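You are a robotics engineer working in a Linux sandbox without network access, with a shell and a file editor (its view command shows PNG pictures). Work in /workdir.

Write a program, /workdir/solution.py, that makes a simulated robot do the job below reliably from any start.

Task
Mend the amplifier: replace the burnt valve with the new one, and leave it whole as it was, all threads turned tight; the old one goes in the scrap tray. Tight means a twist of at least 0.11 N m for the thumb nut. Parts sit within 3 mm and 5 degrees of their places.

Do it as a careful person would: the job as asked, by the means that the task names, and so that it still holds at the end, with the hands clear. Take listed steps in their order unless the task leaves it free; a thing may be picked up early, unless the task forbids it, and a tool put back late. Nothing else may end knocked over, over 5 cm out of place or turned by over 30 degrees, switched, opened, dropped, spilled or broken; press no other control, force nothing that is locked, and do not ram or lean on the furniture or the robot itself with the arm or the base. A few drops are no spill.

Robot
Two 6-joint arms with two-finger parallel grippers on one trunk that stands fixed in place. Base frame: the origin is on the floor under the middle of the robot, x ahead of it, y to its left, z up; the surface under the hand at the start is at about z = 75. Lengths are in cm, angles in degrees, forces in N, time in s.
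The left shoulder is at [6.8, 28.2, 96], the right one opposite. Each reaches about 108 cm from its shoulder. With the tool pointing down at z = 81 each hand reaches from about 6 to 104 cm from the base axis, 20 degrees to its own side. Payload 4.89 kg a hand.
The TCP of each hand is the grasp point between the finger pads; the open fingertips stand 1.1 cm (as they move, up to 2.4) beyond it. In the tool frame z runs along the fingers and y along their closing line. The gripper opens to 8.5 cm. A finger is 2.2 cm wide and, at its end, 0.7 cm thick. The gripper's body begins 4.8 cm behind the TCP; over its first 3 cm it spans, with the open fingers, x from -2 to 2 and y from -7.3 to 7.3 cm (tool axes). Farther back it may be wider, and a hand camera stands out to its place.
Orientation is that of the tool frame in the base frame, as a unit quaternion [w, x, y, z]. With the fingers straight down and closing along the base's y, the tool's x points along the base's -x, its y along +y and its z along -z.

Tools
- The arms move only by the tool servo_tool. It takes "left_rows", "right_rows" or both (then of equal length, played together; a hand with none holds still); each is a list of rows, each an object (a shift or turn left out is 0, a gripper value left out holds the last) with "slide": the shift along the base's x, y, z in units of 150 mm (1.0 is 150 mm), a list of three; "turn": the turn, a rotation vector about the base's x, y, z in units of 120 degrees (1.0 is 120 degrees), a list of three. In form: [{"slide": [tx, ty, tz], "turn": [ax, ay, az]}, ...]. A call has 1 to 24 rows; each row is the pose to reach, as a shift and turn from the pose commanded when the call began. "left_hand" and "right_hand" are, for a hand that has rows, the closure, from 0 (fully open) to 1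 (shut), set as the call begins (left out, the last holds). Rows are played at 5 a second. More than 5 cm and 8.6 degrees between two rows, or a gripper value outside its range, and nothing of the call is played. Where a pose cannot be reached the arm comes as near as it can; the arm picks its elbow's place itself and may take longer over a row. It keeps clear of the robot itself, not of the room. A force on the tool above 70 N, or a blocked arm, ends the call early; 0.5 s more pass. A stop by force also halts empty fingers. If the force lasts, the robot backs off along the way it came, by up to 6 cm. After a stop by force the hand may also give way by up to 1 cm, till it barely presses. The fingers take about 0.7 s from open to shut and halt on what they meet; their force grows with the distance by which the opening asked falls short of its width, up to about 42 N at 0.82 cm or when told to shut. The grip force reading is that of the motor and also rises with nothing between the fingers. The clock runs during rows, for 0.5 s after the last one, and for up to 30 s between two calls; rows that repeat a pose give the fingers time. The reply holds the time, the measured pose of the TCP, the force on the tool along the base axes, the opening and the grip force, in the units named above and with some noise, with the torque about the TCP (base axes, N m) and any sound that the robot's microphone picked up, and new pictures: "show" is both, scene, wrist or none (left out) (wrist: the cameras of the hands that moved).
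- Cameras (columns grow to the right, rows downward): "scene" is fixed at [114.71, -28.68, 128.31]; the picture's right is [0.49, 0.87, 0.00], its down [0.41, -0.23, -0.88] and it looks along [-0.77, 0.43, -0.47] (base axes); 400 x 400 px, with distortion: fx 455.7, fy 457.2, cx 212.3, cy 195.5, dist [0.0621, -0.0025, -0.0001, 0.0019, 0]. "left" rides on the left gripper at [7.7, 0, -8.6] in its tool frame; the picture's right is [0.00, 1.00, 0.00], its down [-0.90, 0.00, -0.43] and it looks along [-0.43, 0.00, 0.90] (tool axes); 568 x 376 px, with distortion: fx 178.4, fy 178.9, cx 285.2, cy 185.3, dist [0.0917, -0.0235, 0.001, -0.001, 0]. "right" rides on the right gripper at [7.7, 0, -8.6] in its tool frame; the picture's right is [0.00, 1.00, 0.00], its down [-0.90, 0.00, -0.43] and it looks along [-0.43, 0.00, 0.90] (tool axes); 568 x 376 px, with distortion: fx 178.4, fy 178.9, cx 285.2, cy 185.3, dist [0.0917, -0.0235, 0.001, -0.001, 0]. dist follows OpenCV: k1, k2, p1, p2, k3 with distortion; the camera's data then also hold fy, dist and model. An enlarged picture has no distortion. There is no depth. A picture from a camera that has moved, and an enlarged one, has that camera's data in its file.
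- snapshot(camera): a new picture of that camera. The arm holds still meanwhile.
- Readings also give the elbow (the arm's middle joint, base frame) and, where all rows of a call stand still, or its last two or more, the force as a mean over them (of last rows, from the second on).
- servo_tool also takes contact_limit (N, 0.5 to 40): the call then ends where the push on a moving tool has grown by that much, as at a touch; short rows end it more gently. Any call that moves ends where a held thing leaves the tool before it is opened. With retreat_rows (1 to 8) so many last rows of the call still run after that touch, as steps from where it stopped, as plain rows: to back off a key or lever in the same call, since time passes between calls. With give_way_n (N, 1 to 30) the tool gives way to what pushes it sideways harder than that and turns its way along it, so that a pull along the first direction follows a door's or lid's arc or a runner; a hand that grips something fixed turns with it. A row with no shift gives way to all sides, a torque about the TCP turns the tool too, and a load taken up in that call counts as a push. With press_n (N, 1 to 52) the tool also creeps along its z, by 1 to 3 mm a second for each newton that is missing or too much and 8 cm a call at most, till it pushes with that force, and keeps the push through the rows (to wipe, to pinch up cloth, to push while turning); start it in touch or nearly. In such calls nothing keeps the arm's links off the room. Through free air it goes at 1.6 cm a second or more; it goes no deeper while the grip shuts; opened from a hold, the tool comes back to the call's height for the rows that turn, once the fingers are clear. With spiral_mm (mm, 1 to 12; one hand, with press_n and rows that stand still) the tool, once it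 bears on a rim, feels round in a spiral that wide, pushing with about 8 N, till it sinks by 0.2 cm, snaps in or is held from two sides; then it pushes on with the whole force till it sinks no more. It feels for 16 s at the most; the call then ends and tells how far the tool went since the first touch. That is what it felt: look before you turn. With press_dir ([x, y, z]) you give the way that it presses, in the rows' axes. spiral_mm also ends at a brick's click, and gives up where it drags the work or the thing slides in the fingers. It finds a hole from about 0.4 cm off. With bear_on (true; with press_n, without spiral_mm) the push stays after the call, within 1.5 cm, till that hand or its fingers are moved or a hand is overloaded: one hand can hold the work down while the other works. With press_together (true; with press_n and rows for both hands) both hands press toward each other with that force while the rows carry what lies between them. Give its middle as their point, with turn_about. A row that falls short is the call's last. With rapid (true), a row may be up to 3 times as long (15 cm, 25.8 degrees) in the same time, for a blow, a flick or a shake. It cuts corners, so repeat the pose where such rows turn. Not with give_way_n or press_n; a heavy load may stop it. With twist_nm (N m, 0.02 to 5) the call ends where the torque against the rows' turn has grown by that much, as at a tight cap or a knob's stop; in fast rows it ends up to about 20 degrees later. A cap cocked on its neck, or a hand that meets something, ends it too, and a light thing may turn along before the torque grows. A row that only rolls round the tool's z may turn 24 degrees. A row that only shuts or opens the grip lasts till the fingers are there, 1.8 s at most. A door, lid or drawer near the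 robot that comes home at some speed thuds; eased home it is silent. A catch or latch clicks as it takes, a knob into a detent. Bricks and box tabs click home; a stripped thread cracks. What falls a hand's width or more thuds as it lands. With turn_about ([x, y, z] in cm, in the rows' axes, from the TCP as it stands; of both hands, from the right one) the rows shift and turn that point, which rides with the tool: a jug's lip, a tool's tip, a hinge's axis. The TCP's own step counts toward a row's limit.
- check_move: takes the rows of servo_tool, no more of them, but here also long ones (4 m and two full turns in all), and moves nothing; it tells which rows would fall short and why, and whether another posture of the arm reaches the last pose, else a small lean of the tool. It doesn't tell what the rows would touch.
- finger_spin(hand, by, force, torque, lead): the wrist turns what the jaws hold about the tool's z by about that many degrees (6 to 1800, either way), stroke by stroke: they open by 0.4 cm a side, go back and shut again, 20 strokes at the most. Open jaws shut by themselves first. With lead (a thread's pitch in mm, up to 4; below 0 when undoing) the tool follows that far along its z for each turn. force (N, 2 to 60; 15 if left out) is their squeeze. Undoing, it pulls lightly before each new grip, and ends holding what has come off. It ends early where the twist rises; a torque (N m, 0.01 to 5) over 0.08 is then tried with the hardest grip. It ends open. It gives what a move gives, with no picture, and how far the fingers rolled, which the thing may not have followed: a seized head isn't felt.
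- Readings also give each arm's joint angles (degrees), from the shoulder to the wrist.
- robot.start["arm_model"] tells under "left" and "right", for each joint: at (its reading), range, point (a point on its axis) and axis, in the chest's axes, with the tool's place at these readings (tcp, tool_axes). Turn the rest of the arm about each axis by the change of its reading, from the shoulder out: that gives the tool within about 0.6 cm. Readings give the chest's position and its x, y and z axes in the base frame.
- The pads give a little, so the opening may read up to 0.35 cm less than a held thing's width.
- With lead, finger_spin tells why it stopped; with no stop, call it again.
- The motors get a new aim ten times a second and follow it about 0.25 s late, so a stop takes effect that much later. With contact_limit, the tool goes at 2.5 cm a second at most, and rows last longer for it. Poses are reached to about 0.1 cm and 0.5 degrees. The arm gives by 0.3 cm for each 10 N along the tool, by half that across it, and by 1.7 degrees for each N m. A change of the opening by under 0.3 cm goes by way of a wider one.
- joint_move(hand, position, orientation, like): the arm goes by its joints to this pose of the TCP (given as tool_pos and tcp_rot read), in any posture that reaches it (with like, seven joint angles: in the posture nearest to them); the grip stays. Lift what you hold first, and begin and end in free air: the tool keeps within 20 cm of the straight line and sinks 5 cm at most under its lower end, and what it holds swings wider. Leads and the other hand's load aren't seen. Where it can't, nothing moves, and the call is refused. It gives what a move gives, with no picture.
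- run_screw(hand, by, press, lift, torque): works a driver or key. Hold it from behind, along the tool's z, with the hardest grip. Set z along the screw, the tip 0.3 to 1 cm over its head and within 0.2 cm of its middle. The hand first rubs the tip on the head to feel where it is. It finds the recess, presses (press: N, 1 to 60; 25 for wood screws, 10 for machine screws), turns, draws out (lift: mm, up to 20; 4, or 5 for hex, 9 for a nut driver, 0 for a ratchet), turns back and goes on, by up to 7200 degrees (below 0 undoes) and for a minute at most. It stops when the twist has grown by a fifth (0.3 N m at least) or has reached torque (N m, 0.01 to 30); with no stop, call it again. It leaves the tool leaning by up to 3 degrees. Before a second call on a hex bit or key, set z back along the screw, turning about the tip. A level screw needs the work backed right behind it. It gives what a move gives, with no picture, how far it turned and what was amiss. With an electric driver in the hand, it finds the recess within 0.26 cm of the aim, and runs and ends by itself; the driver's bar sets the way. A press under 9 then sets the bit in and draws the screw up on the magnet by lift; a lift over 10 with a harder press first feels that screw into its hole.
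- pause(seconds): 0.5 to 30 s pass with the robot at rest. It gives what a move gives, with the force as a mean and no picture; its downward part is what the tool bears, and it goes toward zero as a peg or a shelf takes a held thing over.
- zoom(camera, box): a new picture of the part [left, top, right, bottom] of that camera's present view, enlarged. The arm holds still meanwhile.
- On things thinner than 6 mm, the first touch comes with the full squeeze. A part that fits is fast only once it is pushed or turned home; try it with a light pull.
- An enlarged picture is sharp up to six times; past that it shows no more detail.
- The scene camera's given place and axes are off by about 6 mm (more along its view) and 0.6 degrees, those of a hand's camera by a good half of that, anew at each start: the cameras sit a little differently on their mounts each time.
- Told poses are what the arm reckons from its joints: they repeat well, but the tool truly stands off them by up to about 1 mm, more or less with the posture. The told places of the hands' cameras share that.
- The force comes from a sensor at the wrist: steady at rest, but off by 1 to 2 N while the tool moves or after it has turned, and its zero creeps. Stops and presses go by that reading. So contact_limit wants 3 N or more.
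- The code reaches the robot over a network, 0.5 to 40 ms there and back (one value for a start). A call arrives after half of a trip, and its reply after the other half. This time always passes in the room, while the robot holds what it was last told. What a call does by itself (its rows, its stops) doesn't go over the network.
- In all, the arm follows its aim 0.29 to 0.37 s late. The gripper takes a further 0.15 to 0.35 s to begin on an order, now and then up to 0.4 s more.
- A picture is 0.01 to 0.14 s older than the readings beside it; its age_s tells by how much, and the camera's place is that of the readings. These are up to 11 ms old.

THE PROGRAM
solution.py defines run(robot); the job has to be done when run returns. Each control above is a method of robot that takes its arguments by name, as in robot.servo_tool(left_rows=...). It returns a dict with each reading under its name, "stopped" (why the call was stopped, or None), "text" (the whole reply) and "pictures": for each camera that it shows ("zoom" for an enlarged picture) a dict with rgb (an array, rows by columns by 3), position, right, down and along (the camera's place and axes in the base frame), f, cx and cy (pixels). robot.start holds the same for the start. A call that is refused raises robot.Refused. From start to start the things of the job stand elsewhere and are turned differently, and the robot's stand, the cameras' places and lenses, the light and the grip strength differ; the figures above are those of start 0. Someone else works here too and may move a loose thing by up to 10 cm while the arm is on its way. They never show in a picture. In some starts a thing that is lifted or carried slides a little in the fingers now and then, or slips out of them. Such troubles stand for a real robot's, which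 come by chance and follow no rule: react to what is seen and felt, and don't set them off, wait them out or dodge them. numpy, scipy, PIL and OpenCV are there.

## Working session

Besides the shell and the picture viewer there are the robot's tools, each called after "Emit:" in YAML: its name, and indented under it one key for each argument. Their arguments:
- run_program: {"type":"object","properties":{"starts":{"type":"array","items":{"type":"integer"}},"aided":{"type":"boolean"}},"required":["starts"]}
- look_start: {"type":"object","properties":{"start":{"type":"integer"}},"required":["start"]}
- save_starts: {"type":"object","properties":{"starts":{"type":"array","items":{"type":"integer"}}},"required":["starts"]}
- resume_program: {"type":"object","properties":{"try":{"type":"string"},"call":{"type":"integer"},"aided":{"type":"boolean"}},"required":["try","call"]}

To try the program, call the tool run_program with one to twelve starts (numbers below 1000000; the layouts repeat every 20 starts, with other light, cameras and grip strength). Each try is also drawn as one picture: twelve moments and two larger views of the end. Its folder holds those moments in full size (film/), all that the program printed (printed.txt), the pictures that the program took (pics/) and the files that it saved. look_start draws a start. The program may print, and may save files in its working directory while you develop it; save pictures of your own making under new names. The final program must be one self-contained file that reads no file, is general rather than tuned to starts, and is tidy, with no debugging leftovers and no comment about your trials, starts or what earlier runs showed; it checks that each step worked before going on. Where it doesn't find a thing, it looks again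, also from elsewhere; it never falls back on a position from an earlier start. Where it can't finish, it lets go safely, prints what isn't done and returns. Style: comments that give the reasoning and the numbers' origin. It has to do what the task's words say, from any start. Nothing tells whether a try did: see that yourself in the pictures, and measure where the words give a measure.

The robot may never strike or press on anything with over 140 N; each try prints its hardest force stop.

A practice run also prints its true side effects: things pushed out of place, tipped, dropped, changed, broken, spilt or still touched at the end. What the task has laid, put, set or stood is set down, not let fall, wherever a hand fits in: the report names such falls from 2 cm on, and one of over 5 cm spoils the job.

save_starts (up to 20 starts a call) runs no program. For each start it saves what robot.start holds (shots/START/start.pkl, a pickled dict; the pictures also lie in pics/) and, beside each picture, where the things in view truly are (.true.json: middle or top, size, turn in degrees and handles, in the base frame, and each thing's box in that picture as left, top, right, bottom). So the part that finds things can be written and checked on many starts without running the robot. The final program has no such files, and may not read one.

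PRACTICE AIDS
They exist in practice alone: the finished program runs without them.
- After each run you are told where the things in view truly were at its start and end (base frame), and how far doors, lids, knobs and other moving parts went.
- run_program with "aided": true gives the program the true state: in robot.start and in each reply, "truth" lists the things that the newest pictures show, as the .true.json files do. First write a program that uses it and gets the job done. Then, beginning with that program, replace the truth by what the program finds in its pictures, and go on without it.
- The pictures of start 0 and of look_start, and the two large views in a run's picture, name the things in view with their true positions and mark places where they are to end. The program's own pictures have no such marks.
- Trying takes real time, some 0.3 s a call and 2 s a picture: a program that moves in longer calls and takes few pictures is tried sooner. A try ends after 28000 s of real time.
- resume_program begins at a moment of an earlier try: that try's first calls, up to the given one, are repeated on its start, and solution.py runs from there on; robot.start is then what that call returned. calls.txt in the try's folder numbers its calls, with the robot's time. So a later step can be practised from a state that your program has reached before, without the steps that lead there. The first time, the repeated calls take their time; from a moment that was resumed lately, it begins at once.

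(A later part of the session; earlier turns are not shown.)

View /workdir/dev/sheet_314.png

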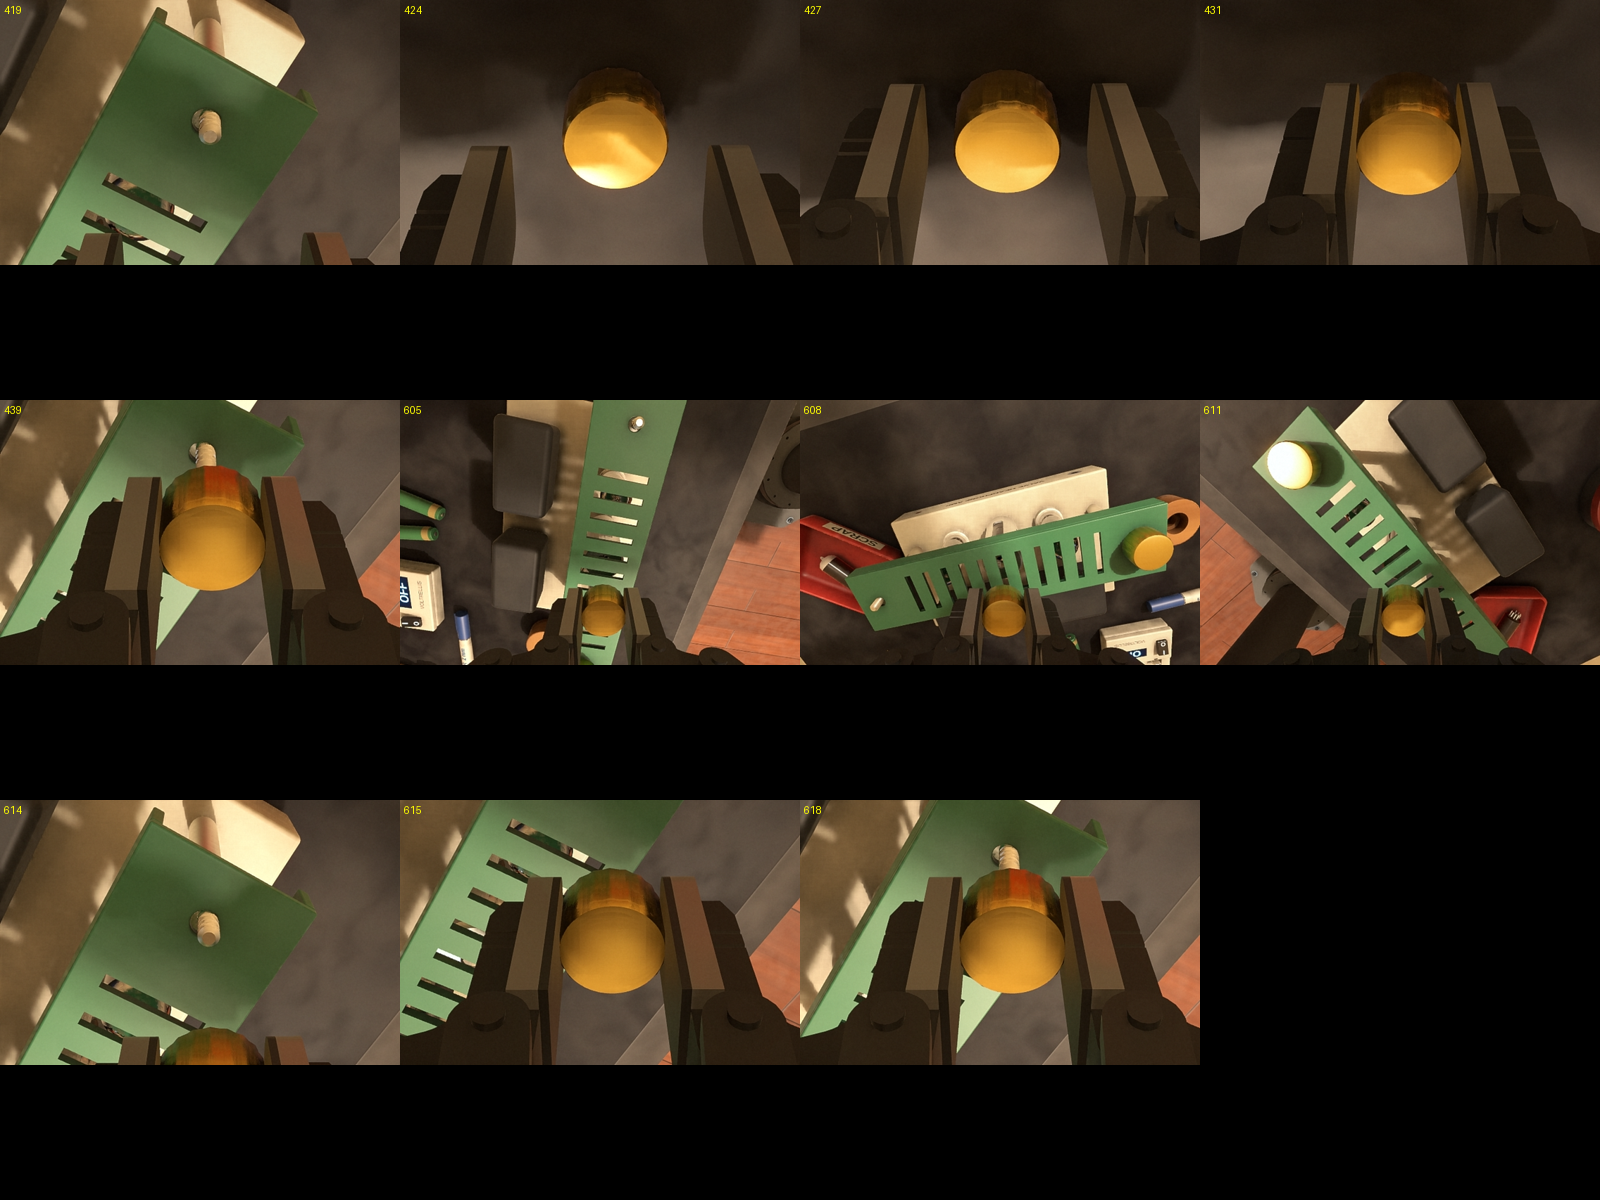

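```bash
cd /workdir && cat mk.sh; grep -n "FEEL_ROUND =" -B3 -A3 solution.py; sed -n 1185,1252p solution.py; sed -n 1023,1048p solution.py; ls dev/*trace* dev/src* -d; wc -l dev/trace.py; diff -rq dev/src dev/src_041 2>&1 | head; ls src 2>/dev/null
```

```text
#!/bin/sh
# mk.sh: with tracing (and an experiment file, if given); mk.sh final: the program alone
cd /workdir
if [ "$1" = final ]; then cat src/*.py > solution.py; else cat src/*.py dev/trace.py $1 > solution.py; fi
python -c "import solution" && wc -l solution.py
1045-PITCH = 0.08    # of the studs: a nut rises by 0.5 cm in the six and a quarter turns that free it
1046-TIGHT = 0.11    # N m, as the task asks
1047-# Where guard or nut stands on a stud's end, it is tried at these shifts; they fit within about 0.12 cm.
1048:FEEL_ROUND = [np.zeros(3), *ring(0.13, 6), *ring(0.27, 10)]
1049-
1050-
1051-def slant_of(R):
    def take(self, part):
        """Ends with the part in the fingers, a little over where it was."""
        arm = self.arm
        if part.lost:
            part.fitted = False
            self.find(part)
        self.reach_for(part)
        if part in self.nuts and self.at_home(part):
            self.unscrew(part)
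        else:
            arm.jaws(2 * part.radius - SQUEEZE)
        if abs(arm.opening - 2 * part.radius) > 0.4:
            part.lost = True
            raise Setback(f'the jaws did not shut on the {part.name}')
        held = arm.pose.inverse() @ part.pose
        # The jaws have centred the part between them.
        arm.load, arm.held, part.fitted = part, held - held(part.hold[0] * Z)[1] * Y, False
        # The valve leaves its socket at 10 N, the other parts with less.
        if arm.feel(arm.aim + 1.5 * Z, force=20):
            self.release()
            part.lost = True
            raise Setback(f'the {part.name} is stuck')

    def check_hold(self):
        """Sees how the load sits in the fingers. The camera looks along the plane in which it can slide
        and so judges that plane poorly; a slide straight down is believed if it explains the picture."""
        arm, part = self.arm, self.arm.load
        if abs(self.slant()) > 20:
            return     # the camera may look along it; besides, such a load is only set down by feel
        views = [arm.look(part.middle(arm.pose @ arm.held), part.extent + 1.5, past_load=False)]
        hand, was = arm.pose, arm.pose @ arm.held
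        pose = search(views, part.shape, [was], lattice(1.2, 0.03, [hand.R[:, 2]]), 0.05)
        arm.held, simple = fit(views, part.shape, hand.inverse() @ pose, (HELD / 10, 0.05, 0.3, HELD, HELD, HELD), hand)
        if simple < 0.6:
            pose = search(views, part.shape, turned(part, was, [hand.R[:, 1]], 20),
                          lattice(1.2, 0.06, hand.R.T[[0, 2]]), 0.06)
            held, agreement = fit(views, part.shape, hand.inverse() @ pose, (0.2, 0.05, 0.2, HELD, 2, HELD), hand)
            if agreement > simple + 0.1:
                arm.held = held

    def slant(self):
        return slant_of(self.arm.held.R)

    def fetch(self, part):
        """Ends with the part held upright and by its middle. One that has fallen over is stood up on the
        bench first, a quarter turn at a time."""
        for _ in range(5):
            if not self.arm.load:
                self.take(part)
            self.check_hold()
            if self.arm.held.tilt > 174 and abs(self.arm.held(part.hold[0] * Z)[0]) < 1:
                return
            self.park(part)
        raise Setback(f'the {part.name} would not stand up')

    def set_down(self, hand):
        """Lowers the load until it bears on what is under it, which should be about here, and lets go."""
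        arm = self.arm
        arm.move(hand.at_height(arm.aim.t[2]))
        if arm.feel(hand + 0.9 * Z) or not arm.feel(hand - 1.2 * Z, pace=0.1):
            self.bumps.append(hand)
            raise Setback(f'the {arm.load.name} did not come down where it should')
        self.release()
        self.rise()

    def release(self):
        part = self.arm.let_go()
        self.arm.jaws(2 * part.radius + ROOM)
    def sight(self, shape, feature, hand, aside):
        """How far a feature of the amplifier stands off its known place. Told poses are off by up to 0.1
        with the posture; a look with the hand turned as it will work cancels that. The hand steps aside
        so that neither it nor a load hides the feature."""
        point = self.amplifier.pose(feature)
        guess = Pose(level(point, self.bench), self.amplifier.pose.R)
        self.travel(Pose(guess.t - hand.R @ aside, hand.R))
        views = [self.arm.look(point, 3)]
        pose = search(views, shape, [guess], lattice(0.45, 0.03), 0.03)
        pose, agreement = fit(views, shape, pose, (0.1, 0.1, HELD, HELD, HELD, HELD), reaches=(3, 2))
        if agreement < 0.35:
            self.amplifier.lost = True
            raise Setback('the amplifier is not where it was')
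        return pose.t - guess.t


# ---------------------------------------------------------------- handling

ROOM = 1.4      # the jaws open this much wider than a part
SQUEEZE = 0.8   # and shut this much narrower, which gives about their full force
TOUCH = 5       # what a touch counts for in a risk; a near miss counts for up to 1
STEEPEST = 60   # the hand's largest lean, camera up: there its wrist just clears the bench
PITCH = 0.08    # of the studs: a nut rises by 0.5 cm in the six and a quarter turns that free it
TIGHT = 0.11    # N m, as the task asks
# Where guard or nut stands on a stud's end, it is tried at these shifts; they fit within about 0.12 cm.
FEEL_ROUND = [np.zeros(3), *ring(0.13, 6), *ring(0.27, 10)]
dev/src_017
dev/src_020
dev/src_022
dev/src_025
dev/src_027
dev/src_028
dev/src_029
dev/src_031
dev/src_034
dev/src_038
dev/src_041
dev/trace.py
103 dev/trace.py
diff: dev/src: No such file or directory
a_geom.py
b_shapes.py
c_things.py
d_vision.py
e_arm.py
f_stock.py
g_job.py
```

```bash
cd /workdir && diff -rq src dev/src_041; cat dev/trace.py; ./mk.sh
```

```text
# ---- development only
import pickle, time as _time
class Logged:
    def __init__(self, robot):
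        self._r, self.start, self.Refused = robot, robot.start, robot.Refused
        self._f = open('log.pkl', 'wb'); self.n = -1; self.clock = 0; self.truth = {}
        self._put('start', {}, robot.start)
    def _put(self, name, kw, r):
        self.n += 1; self.clock = r.get('clock', self.clock)
        if r.get('truth'): self.truth = r['truth']
        d = dict(r)
        d['pictures'] = {c: {**p, 'rgb': cv2.imencode('.png', p['rgb'])[1]} for c, p in r.get('pictures', {}).items()}
        pickle.dump((name, '/'.join(_stack[-2:]), kw, d), self._f); self._f.flush()
        heard = [l for l in r['text'].split('\n') if 'heard' in l]
        if r['stopped'] or heard or name == 'finger_spin':
            s = 'right' if 'right_rows' in kw or kw.get('hand') == 'right' else 'left'
            _note(f"! {name} {(r['stopped'] or '')[:70]} {heard} pos {r[s + '_tool_pos']} F {r[s + '_wrist_force']} T {r[s + '_ft_torque'][2]} w {r[s + '_width']}")
    def __getattr__(self, name):
        fn = getattr(self._r, name)
        def call(**kw):
            r = fn(**kw); self._put(name, kw, r); return r
        return call
_stack = []; _R = []; _ev = []
def _note(s): print(f"{_R[0].n:4d} {_R[0].clock:6.1f} " + ' ' * len(_stack) + s, file=_ev[0], flush=True)
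def _show(x):
    if isinstance(x, Pose): return f"[{x.t[0]:.2f} {x.t[1]:.2f} {x.t[2]:.2f} y{x.yaw:.1f} t{x.tilt:.1f}]"
    if isinstance(x, Thing): return x.name
    if isinstance(x, (float, np.floating)): return f"{x:.2f}"
    if isinstance(x, np.ndarray) and x.size < 7: return str(np.round(x, 2))
    if isinstance(x, (bool, int, str, np.bool_)): return str(x)
    if isinstance(x, tuple): return ' '.join(map(_show, x))
    return ''
_TRUE = {'guard': 'valve guard', 'can': 'screening can', 'left nut': 'thumb nut', 'right nut': 'thumb nut'}
def _err(th, pose):
    ts = [t for t in _R[0].truth if t['name'] == _TRUE.get(th.name, th.name) and 'centre' in t]
    if not ts or pose is None: return ''
    mid = pose((2.85 if 'valve' in th.name else 6.95 if th.name == 'amplifier' else th.height / 2) * Z + (3 * X if th.name == 'amplifier' else 0))
    t = min(ts, key=lambda t: np.linalg.norm(mid - t['centre']))
    return f" ERR {th.name} {np.round(mid - t['centre'], 2)} tilt {pose.tilt:.1f}/{t.get('tilt')}"
def _wrap(owner, name):
    fn = getattr(owner, name)
    def wrapped(self, *a, **k):
        th = next((x for x in a if isinstance(x, Thing)), None)
        _note(f"{name} {_show(a)}"); _stack.append(name + (':' + th.name if th else ''))
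        try: out = fn(self, *a, **k)
        except Exception as e:
            _stack.pop(); _note(f"{name} RAISED {e}"); raise
        _stack.pop()
        if name == 'check_hold': _note(f"= held {_show(self.arm.held)} slant {self.slant():.1f}" + _err(self.arm.load, self.arm.pose @ self.arm.held))
        elif name in ('glance', 'inspect'): _note(f"= {_show(out)} {_show(th.pose)}" + _err(th, th.pose))
        elif _show(out): _note(f"= {_show(out)}")
        return out
    setattr(owner, name, wrapped)
for _n in 'calibrate find inspect glance sight survey retire carry'.split(): _wrap(Workplace, _n)
for _n in 'best take draw_out check_hold park discard seat confirm unscrew start_thread screw_on withdraw set_down tighten line_up'.split():
    if hasattr(Job, _n): _wrap(Job, _n)
_fit, _scan, _run = fit, scan, run
def fit(*a, **k):
    out = _fit(*a, **k)
    if not _stack or not _stack[-1].startswith('calibrate'): _note(f"fit {_show(out)}")
    return out
def scan(*a, **k):
    t = _time.process_time(); out = _scan(*a, **k); _note(f"scan {_time.process_time() - t:.1f}s {_show(tuple(out))}"); return out
def run(robot):
    _ev.append(open('events.txt', 'w')); _R.append(Logged(robot))
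    (experiment if 'experiment' in globals() else _run)(_R[0])


# state at the start of each step, for resumed tries
def _pp(p): return p and (p.t, p.R)
def _up(p): return p and Pose(*p)
def _dump(job):
    things = {t.name: (_pp(t.pose), t.fitted, t.lost) for t in (job.amplifier, job.tray, *job.parts)}
    arms = [(_pp(a.mount), a.load and a.load.name, _pp(a.held), _pp(a.aim), _pp(a.pose), a.opening) for a in job.arms]
    return dict(things=things, arms=arms, arm=job.arm and job.arms.index(job.arm), bench=job.bench,
                clutter=job.clutter and np.array(job.clutter.data), n=_R[0].n, centre=job.centre,
                first=[(cv2.imencode('.png', v.rgb)[1], v.f, v.centre, _pp(v.told), _pp(v.camera), cv2.imencode('.png', v.open)[1]) for v in job.first_views or []] if _count[0] == 1 else None)
def restore(run, step):
    """The job as it stood before that step of that run."""
    s = pickle.load(open(f'/workdir/runs/{run}/state_{step}.pkl', 'rb'))
    robot = _R[0]; now = robot.start
    start = pickle.load(open(f'/workdir/runs/{run}/log.pkl', 'rb'))[3]
    for p in start['pictures'].values(): p['rgb'] = cv2.imdecode(p['rgb'], -1)
    robot.start = start; job = Job(robot)
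    names = {t.name: t for t in (job.amplifier, job.tray, *job.parts)}
    for k, (p, f, l) in s['things'].items(): names[k].pose, names[k].fitted, names[k].lost = _up(p), f, l
    for a, (m, load, held, aim, pose, op) in zip(job.arms, s['arms']):
        a.mount, a.load, a.held, a.aim, a.pose, a.opening = _up(m), load and names[load], _up(held), _up(aim), _up(pose), op
    job.arm, job.bench, job.clutter = job.arms[s['arm']], s['bench'], cKDTree(s['clutter'])
    job.centre, job.first_views = s['centre'], []
    for rgb, f, c, told, cam, op in pickle.load(open(f'/workdir/runs/{run}/state_1.pkl', 'rb'))['first']:
        v = View(dict(rgb=cv2.imdecode(rgb, -1), f=f, cx=c[0], cy=c[1], position=told[0], right=told[1][:, 0], down=told[1][:, 1], along=told[1][:, 2]))
        v.camera, v.open = _up(cam), cv2.imdecode(op, -1); job.first_views.append(v)
    _count[0] = step
    return job
_persist, _count = Job.persist, [0]
def _new_persist(self, step, *a):
    if self.arm: pickle.dump(_dump(self), open(f'state_{_count[0]}.pkl', 'wb'))
    _note(f'STEP {_count[0]}'); _count[0] += 1
    return _persist(self, step, *a)
Job.persist = _new_persist
1642 solution.py
```

Emit:
run_program:
  starts: [314]
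  aided: true

```text
start 314: the program ran to its end; ended at 1602 s after 463 calls; force stops 0; side effects: none; picture: runs/043_start314/film.png
truly, at the start (base frame, cm): valve guard middle [66.0, 13.0, 87.2], turned -90.0 degrees; new valve middle [75.9, 32.8, 77.8], turned -170.0 degrees; power valve middle [66.0, 17.4, 83.1], turned -90.0 degrees; power valve middle [66.0, 8.6, 83.1], turned -90.0 degrees; screening can middle [66.0, 13.0, 82.7], turned -90.0 degrees; thumb nut middle [66.0, 21.5, 88.7], turned -90.0 degrees; thumb nut middle [66.0, 4.5, 88.7], turned -90.0 degrees; burnt valve middle [66.0, 13.0, 82.2], turned -90.0 degrees; scrap top [66.9, -5.3, 75.4], turned -130.0 degrees; scrap tray middle [66.9, -5.3, 76.4], turned -130.0 degrees; amplifier middle [69.0, 13.0, 81.9], turned -90.0 degrees; guitar pick middle [81.9, -6.9, 75.1], turned -90.0 degrees; valve holder middle [70.0, 30.0, 76.2], turned -90.0 degrees; tin lid middle [85.0, 1.0, 77.8], turned -90.0 degrees; pick tin middle [85.0, 1.0, 76.5], turned -90.0 degrees; guitar pick middle [86.3, -11.5, 75.1], turned -40.0 degrees
truly, at the end (base frame, cm): valve guard middle [66.0, 13.0, 87.2], turned -90.0 degrees; new valve middle [66.0, 13.0, 82.1], turned -176.0 degrees; power valve middle [66.0, 17.4, 83.1], turned -90.0 degrees; power valve middle [66.0, 8.6, 83.1], turned -90.0 degrees; screening can middle [66.0, 13.0, 82.7], turned -90.0 degrees; thumb nut middle [66.0, 21.5, 88.7], turned 68.0 degrees; thumb nut middle [65.9, 4.5, 88.7], turned -120.0 degrees; burnt valve middle [66.7, -5.3, 76.5], turned -60.0 degrees; scrap top [66.9, -5.3, 75.4], turned -130.0 degrees
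truly, parts that move: charger switch turns from -12 (shut) to 12 (open) degrees: -12 at the start, -12 to -12 on the way, -12 at the end; second spring contact slides from 0 (shut) to 4 (open) mm: -0 at the start, -0 to -0 on the way, -0 at the end; first spring contact slides from 0 (shut) to 4 (open) mm: -0 at the start, -0 to -0 on the way, -0 at the end; copy button slides from 0 (shut) to 2 (open) mm: -0 at the start, -0 to -0 on the way, -0 at the end; dock switch turns from -12 (shut) to 12 (open) degrees: -12 at the start, -12 to -12 on the way, -12 at the end
The left nut has borne a twist of 0.21 N m.
The right nut has borne a twist of 0.26 N m.
The amplifier is mended.
```

```bash
cd /workdir && ./mk.sh final && cmp solution.py dev/solution_041.py && echo restored
```

```text
1539 solution.py
restored
```

Emit:
run_program:
  starts: [334]
  aided: false

```text
start 334: the program ran to its end; ended at 1486 s after 450 calls; force stops 0; side effects: none; picture: runs/044_start334/film.png
truly, at the start (base frame, cm): valve guard middle [66.0, 13.0, 87.2], turned -90.0 degrees; new valve middle [75.9, 32.8, 77.8], turned -170.0 degrees; power valve middle [66.0, 17.4, 83.1], turned -90.0 degrees; power valve middle [66.0, 8.6, 83.1], turned -90.0 degrees; screening can middle [66.0, 13.0, 82.7], turned -90.0 degrees; thumb nut middle [66.0, 21.5, 88.7], turned -90.0 degrees; thumb nut middle [66.0, 4.5, 88.7], turned -90.0 degrees; burnt valve middle [66.0, 13.0, 82.2], turned -90.0 degrees; scrap top [66.9, -5.3, 75.4], turned -130.0 degrees; valve holder middle [70.0, 30.0, 76.2], turned -90.0 degrees; scrap tray middle [66.9, -5.3, 76.4], turned -130.0 degrees; amplifier middle [69.0, 13.0, 81.9], turned -90.0 degrees; marker middle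 [80.8, 34.8, 75.7], turned -86.0 degrees; drive middle [86.8, 44.0, 80.8], turned -90.0 degrees; charger switch middle [85.7, 28.6, 78.0], turned to -12.0 degrees (shut -12.0, open 12.0); guitar pick middle [81.9, -6.9, 75.1], turned -90.0 degrees
truly, at the end (base frame, cm): valve guard middle [66.0, 13.0, 87.2], turned -90.0 degrees; new valve middle [66.0, 13.0, 82.1], turned -163.0 degrees; power valve middle [66.0, 17.4, 83.1], turned -90.0 degrees; power valve middle [66.0, 8.6, 83.1], turned -90.0 degrees; screening can middle [66.0, 13.0, 82.7], turned -90.0 degrees; thumb nut middle [66.0, 21.5, 88.7], turned 80.0 degrees; thumb nut middle [66.0, 4.5, 88.7], turned -119.0 degrees; burnt valve middle [66.6, -5.5, 76.5], turned 120.0 degrees; scrap top [66.9, -5.3, 75.4], turned -130.0 degrees
truly, parts that move: charger switch turns from -12 (shut) to 12 (open) degrees: -12 at the start, -12 to -12 on the way, -12 at the end; second spring contact slides from 0 (shut) to 4 (open) mm: -0 at the start, -0 to -0 on the way, -0 at the end; first spring contact slides from 0 (shut) to 4 (open) mm: -0 at the start, -0 to -0 on the way, -0 at the end; copy button slides from 0 (shut) to 2 (open) mm: -0 at the start, -0 to -0 on the way, -0 at the end; dock switch turns from -12 (shut) to 12 (open) degrees: -12 at the start, -12 to -12 on the way, -12 at the end
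The left nut has borne a twist of 0.18 N m.
The right nut has borne a twist of 0.23 N m.
The amplifier is mended.
```

```bash
cd /workdir && cmp solution.py dev/solution_041.py && echo same; grep -nE "open\(|pickle|truth|/workdir" solution.py
```

```text
same
```

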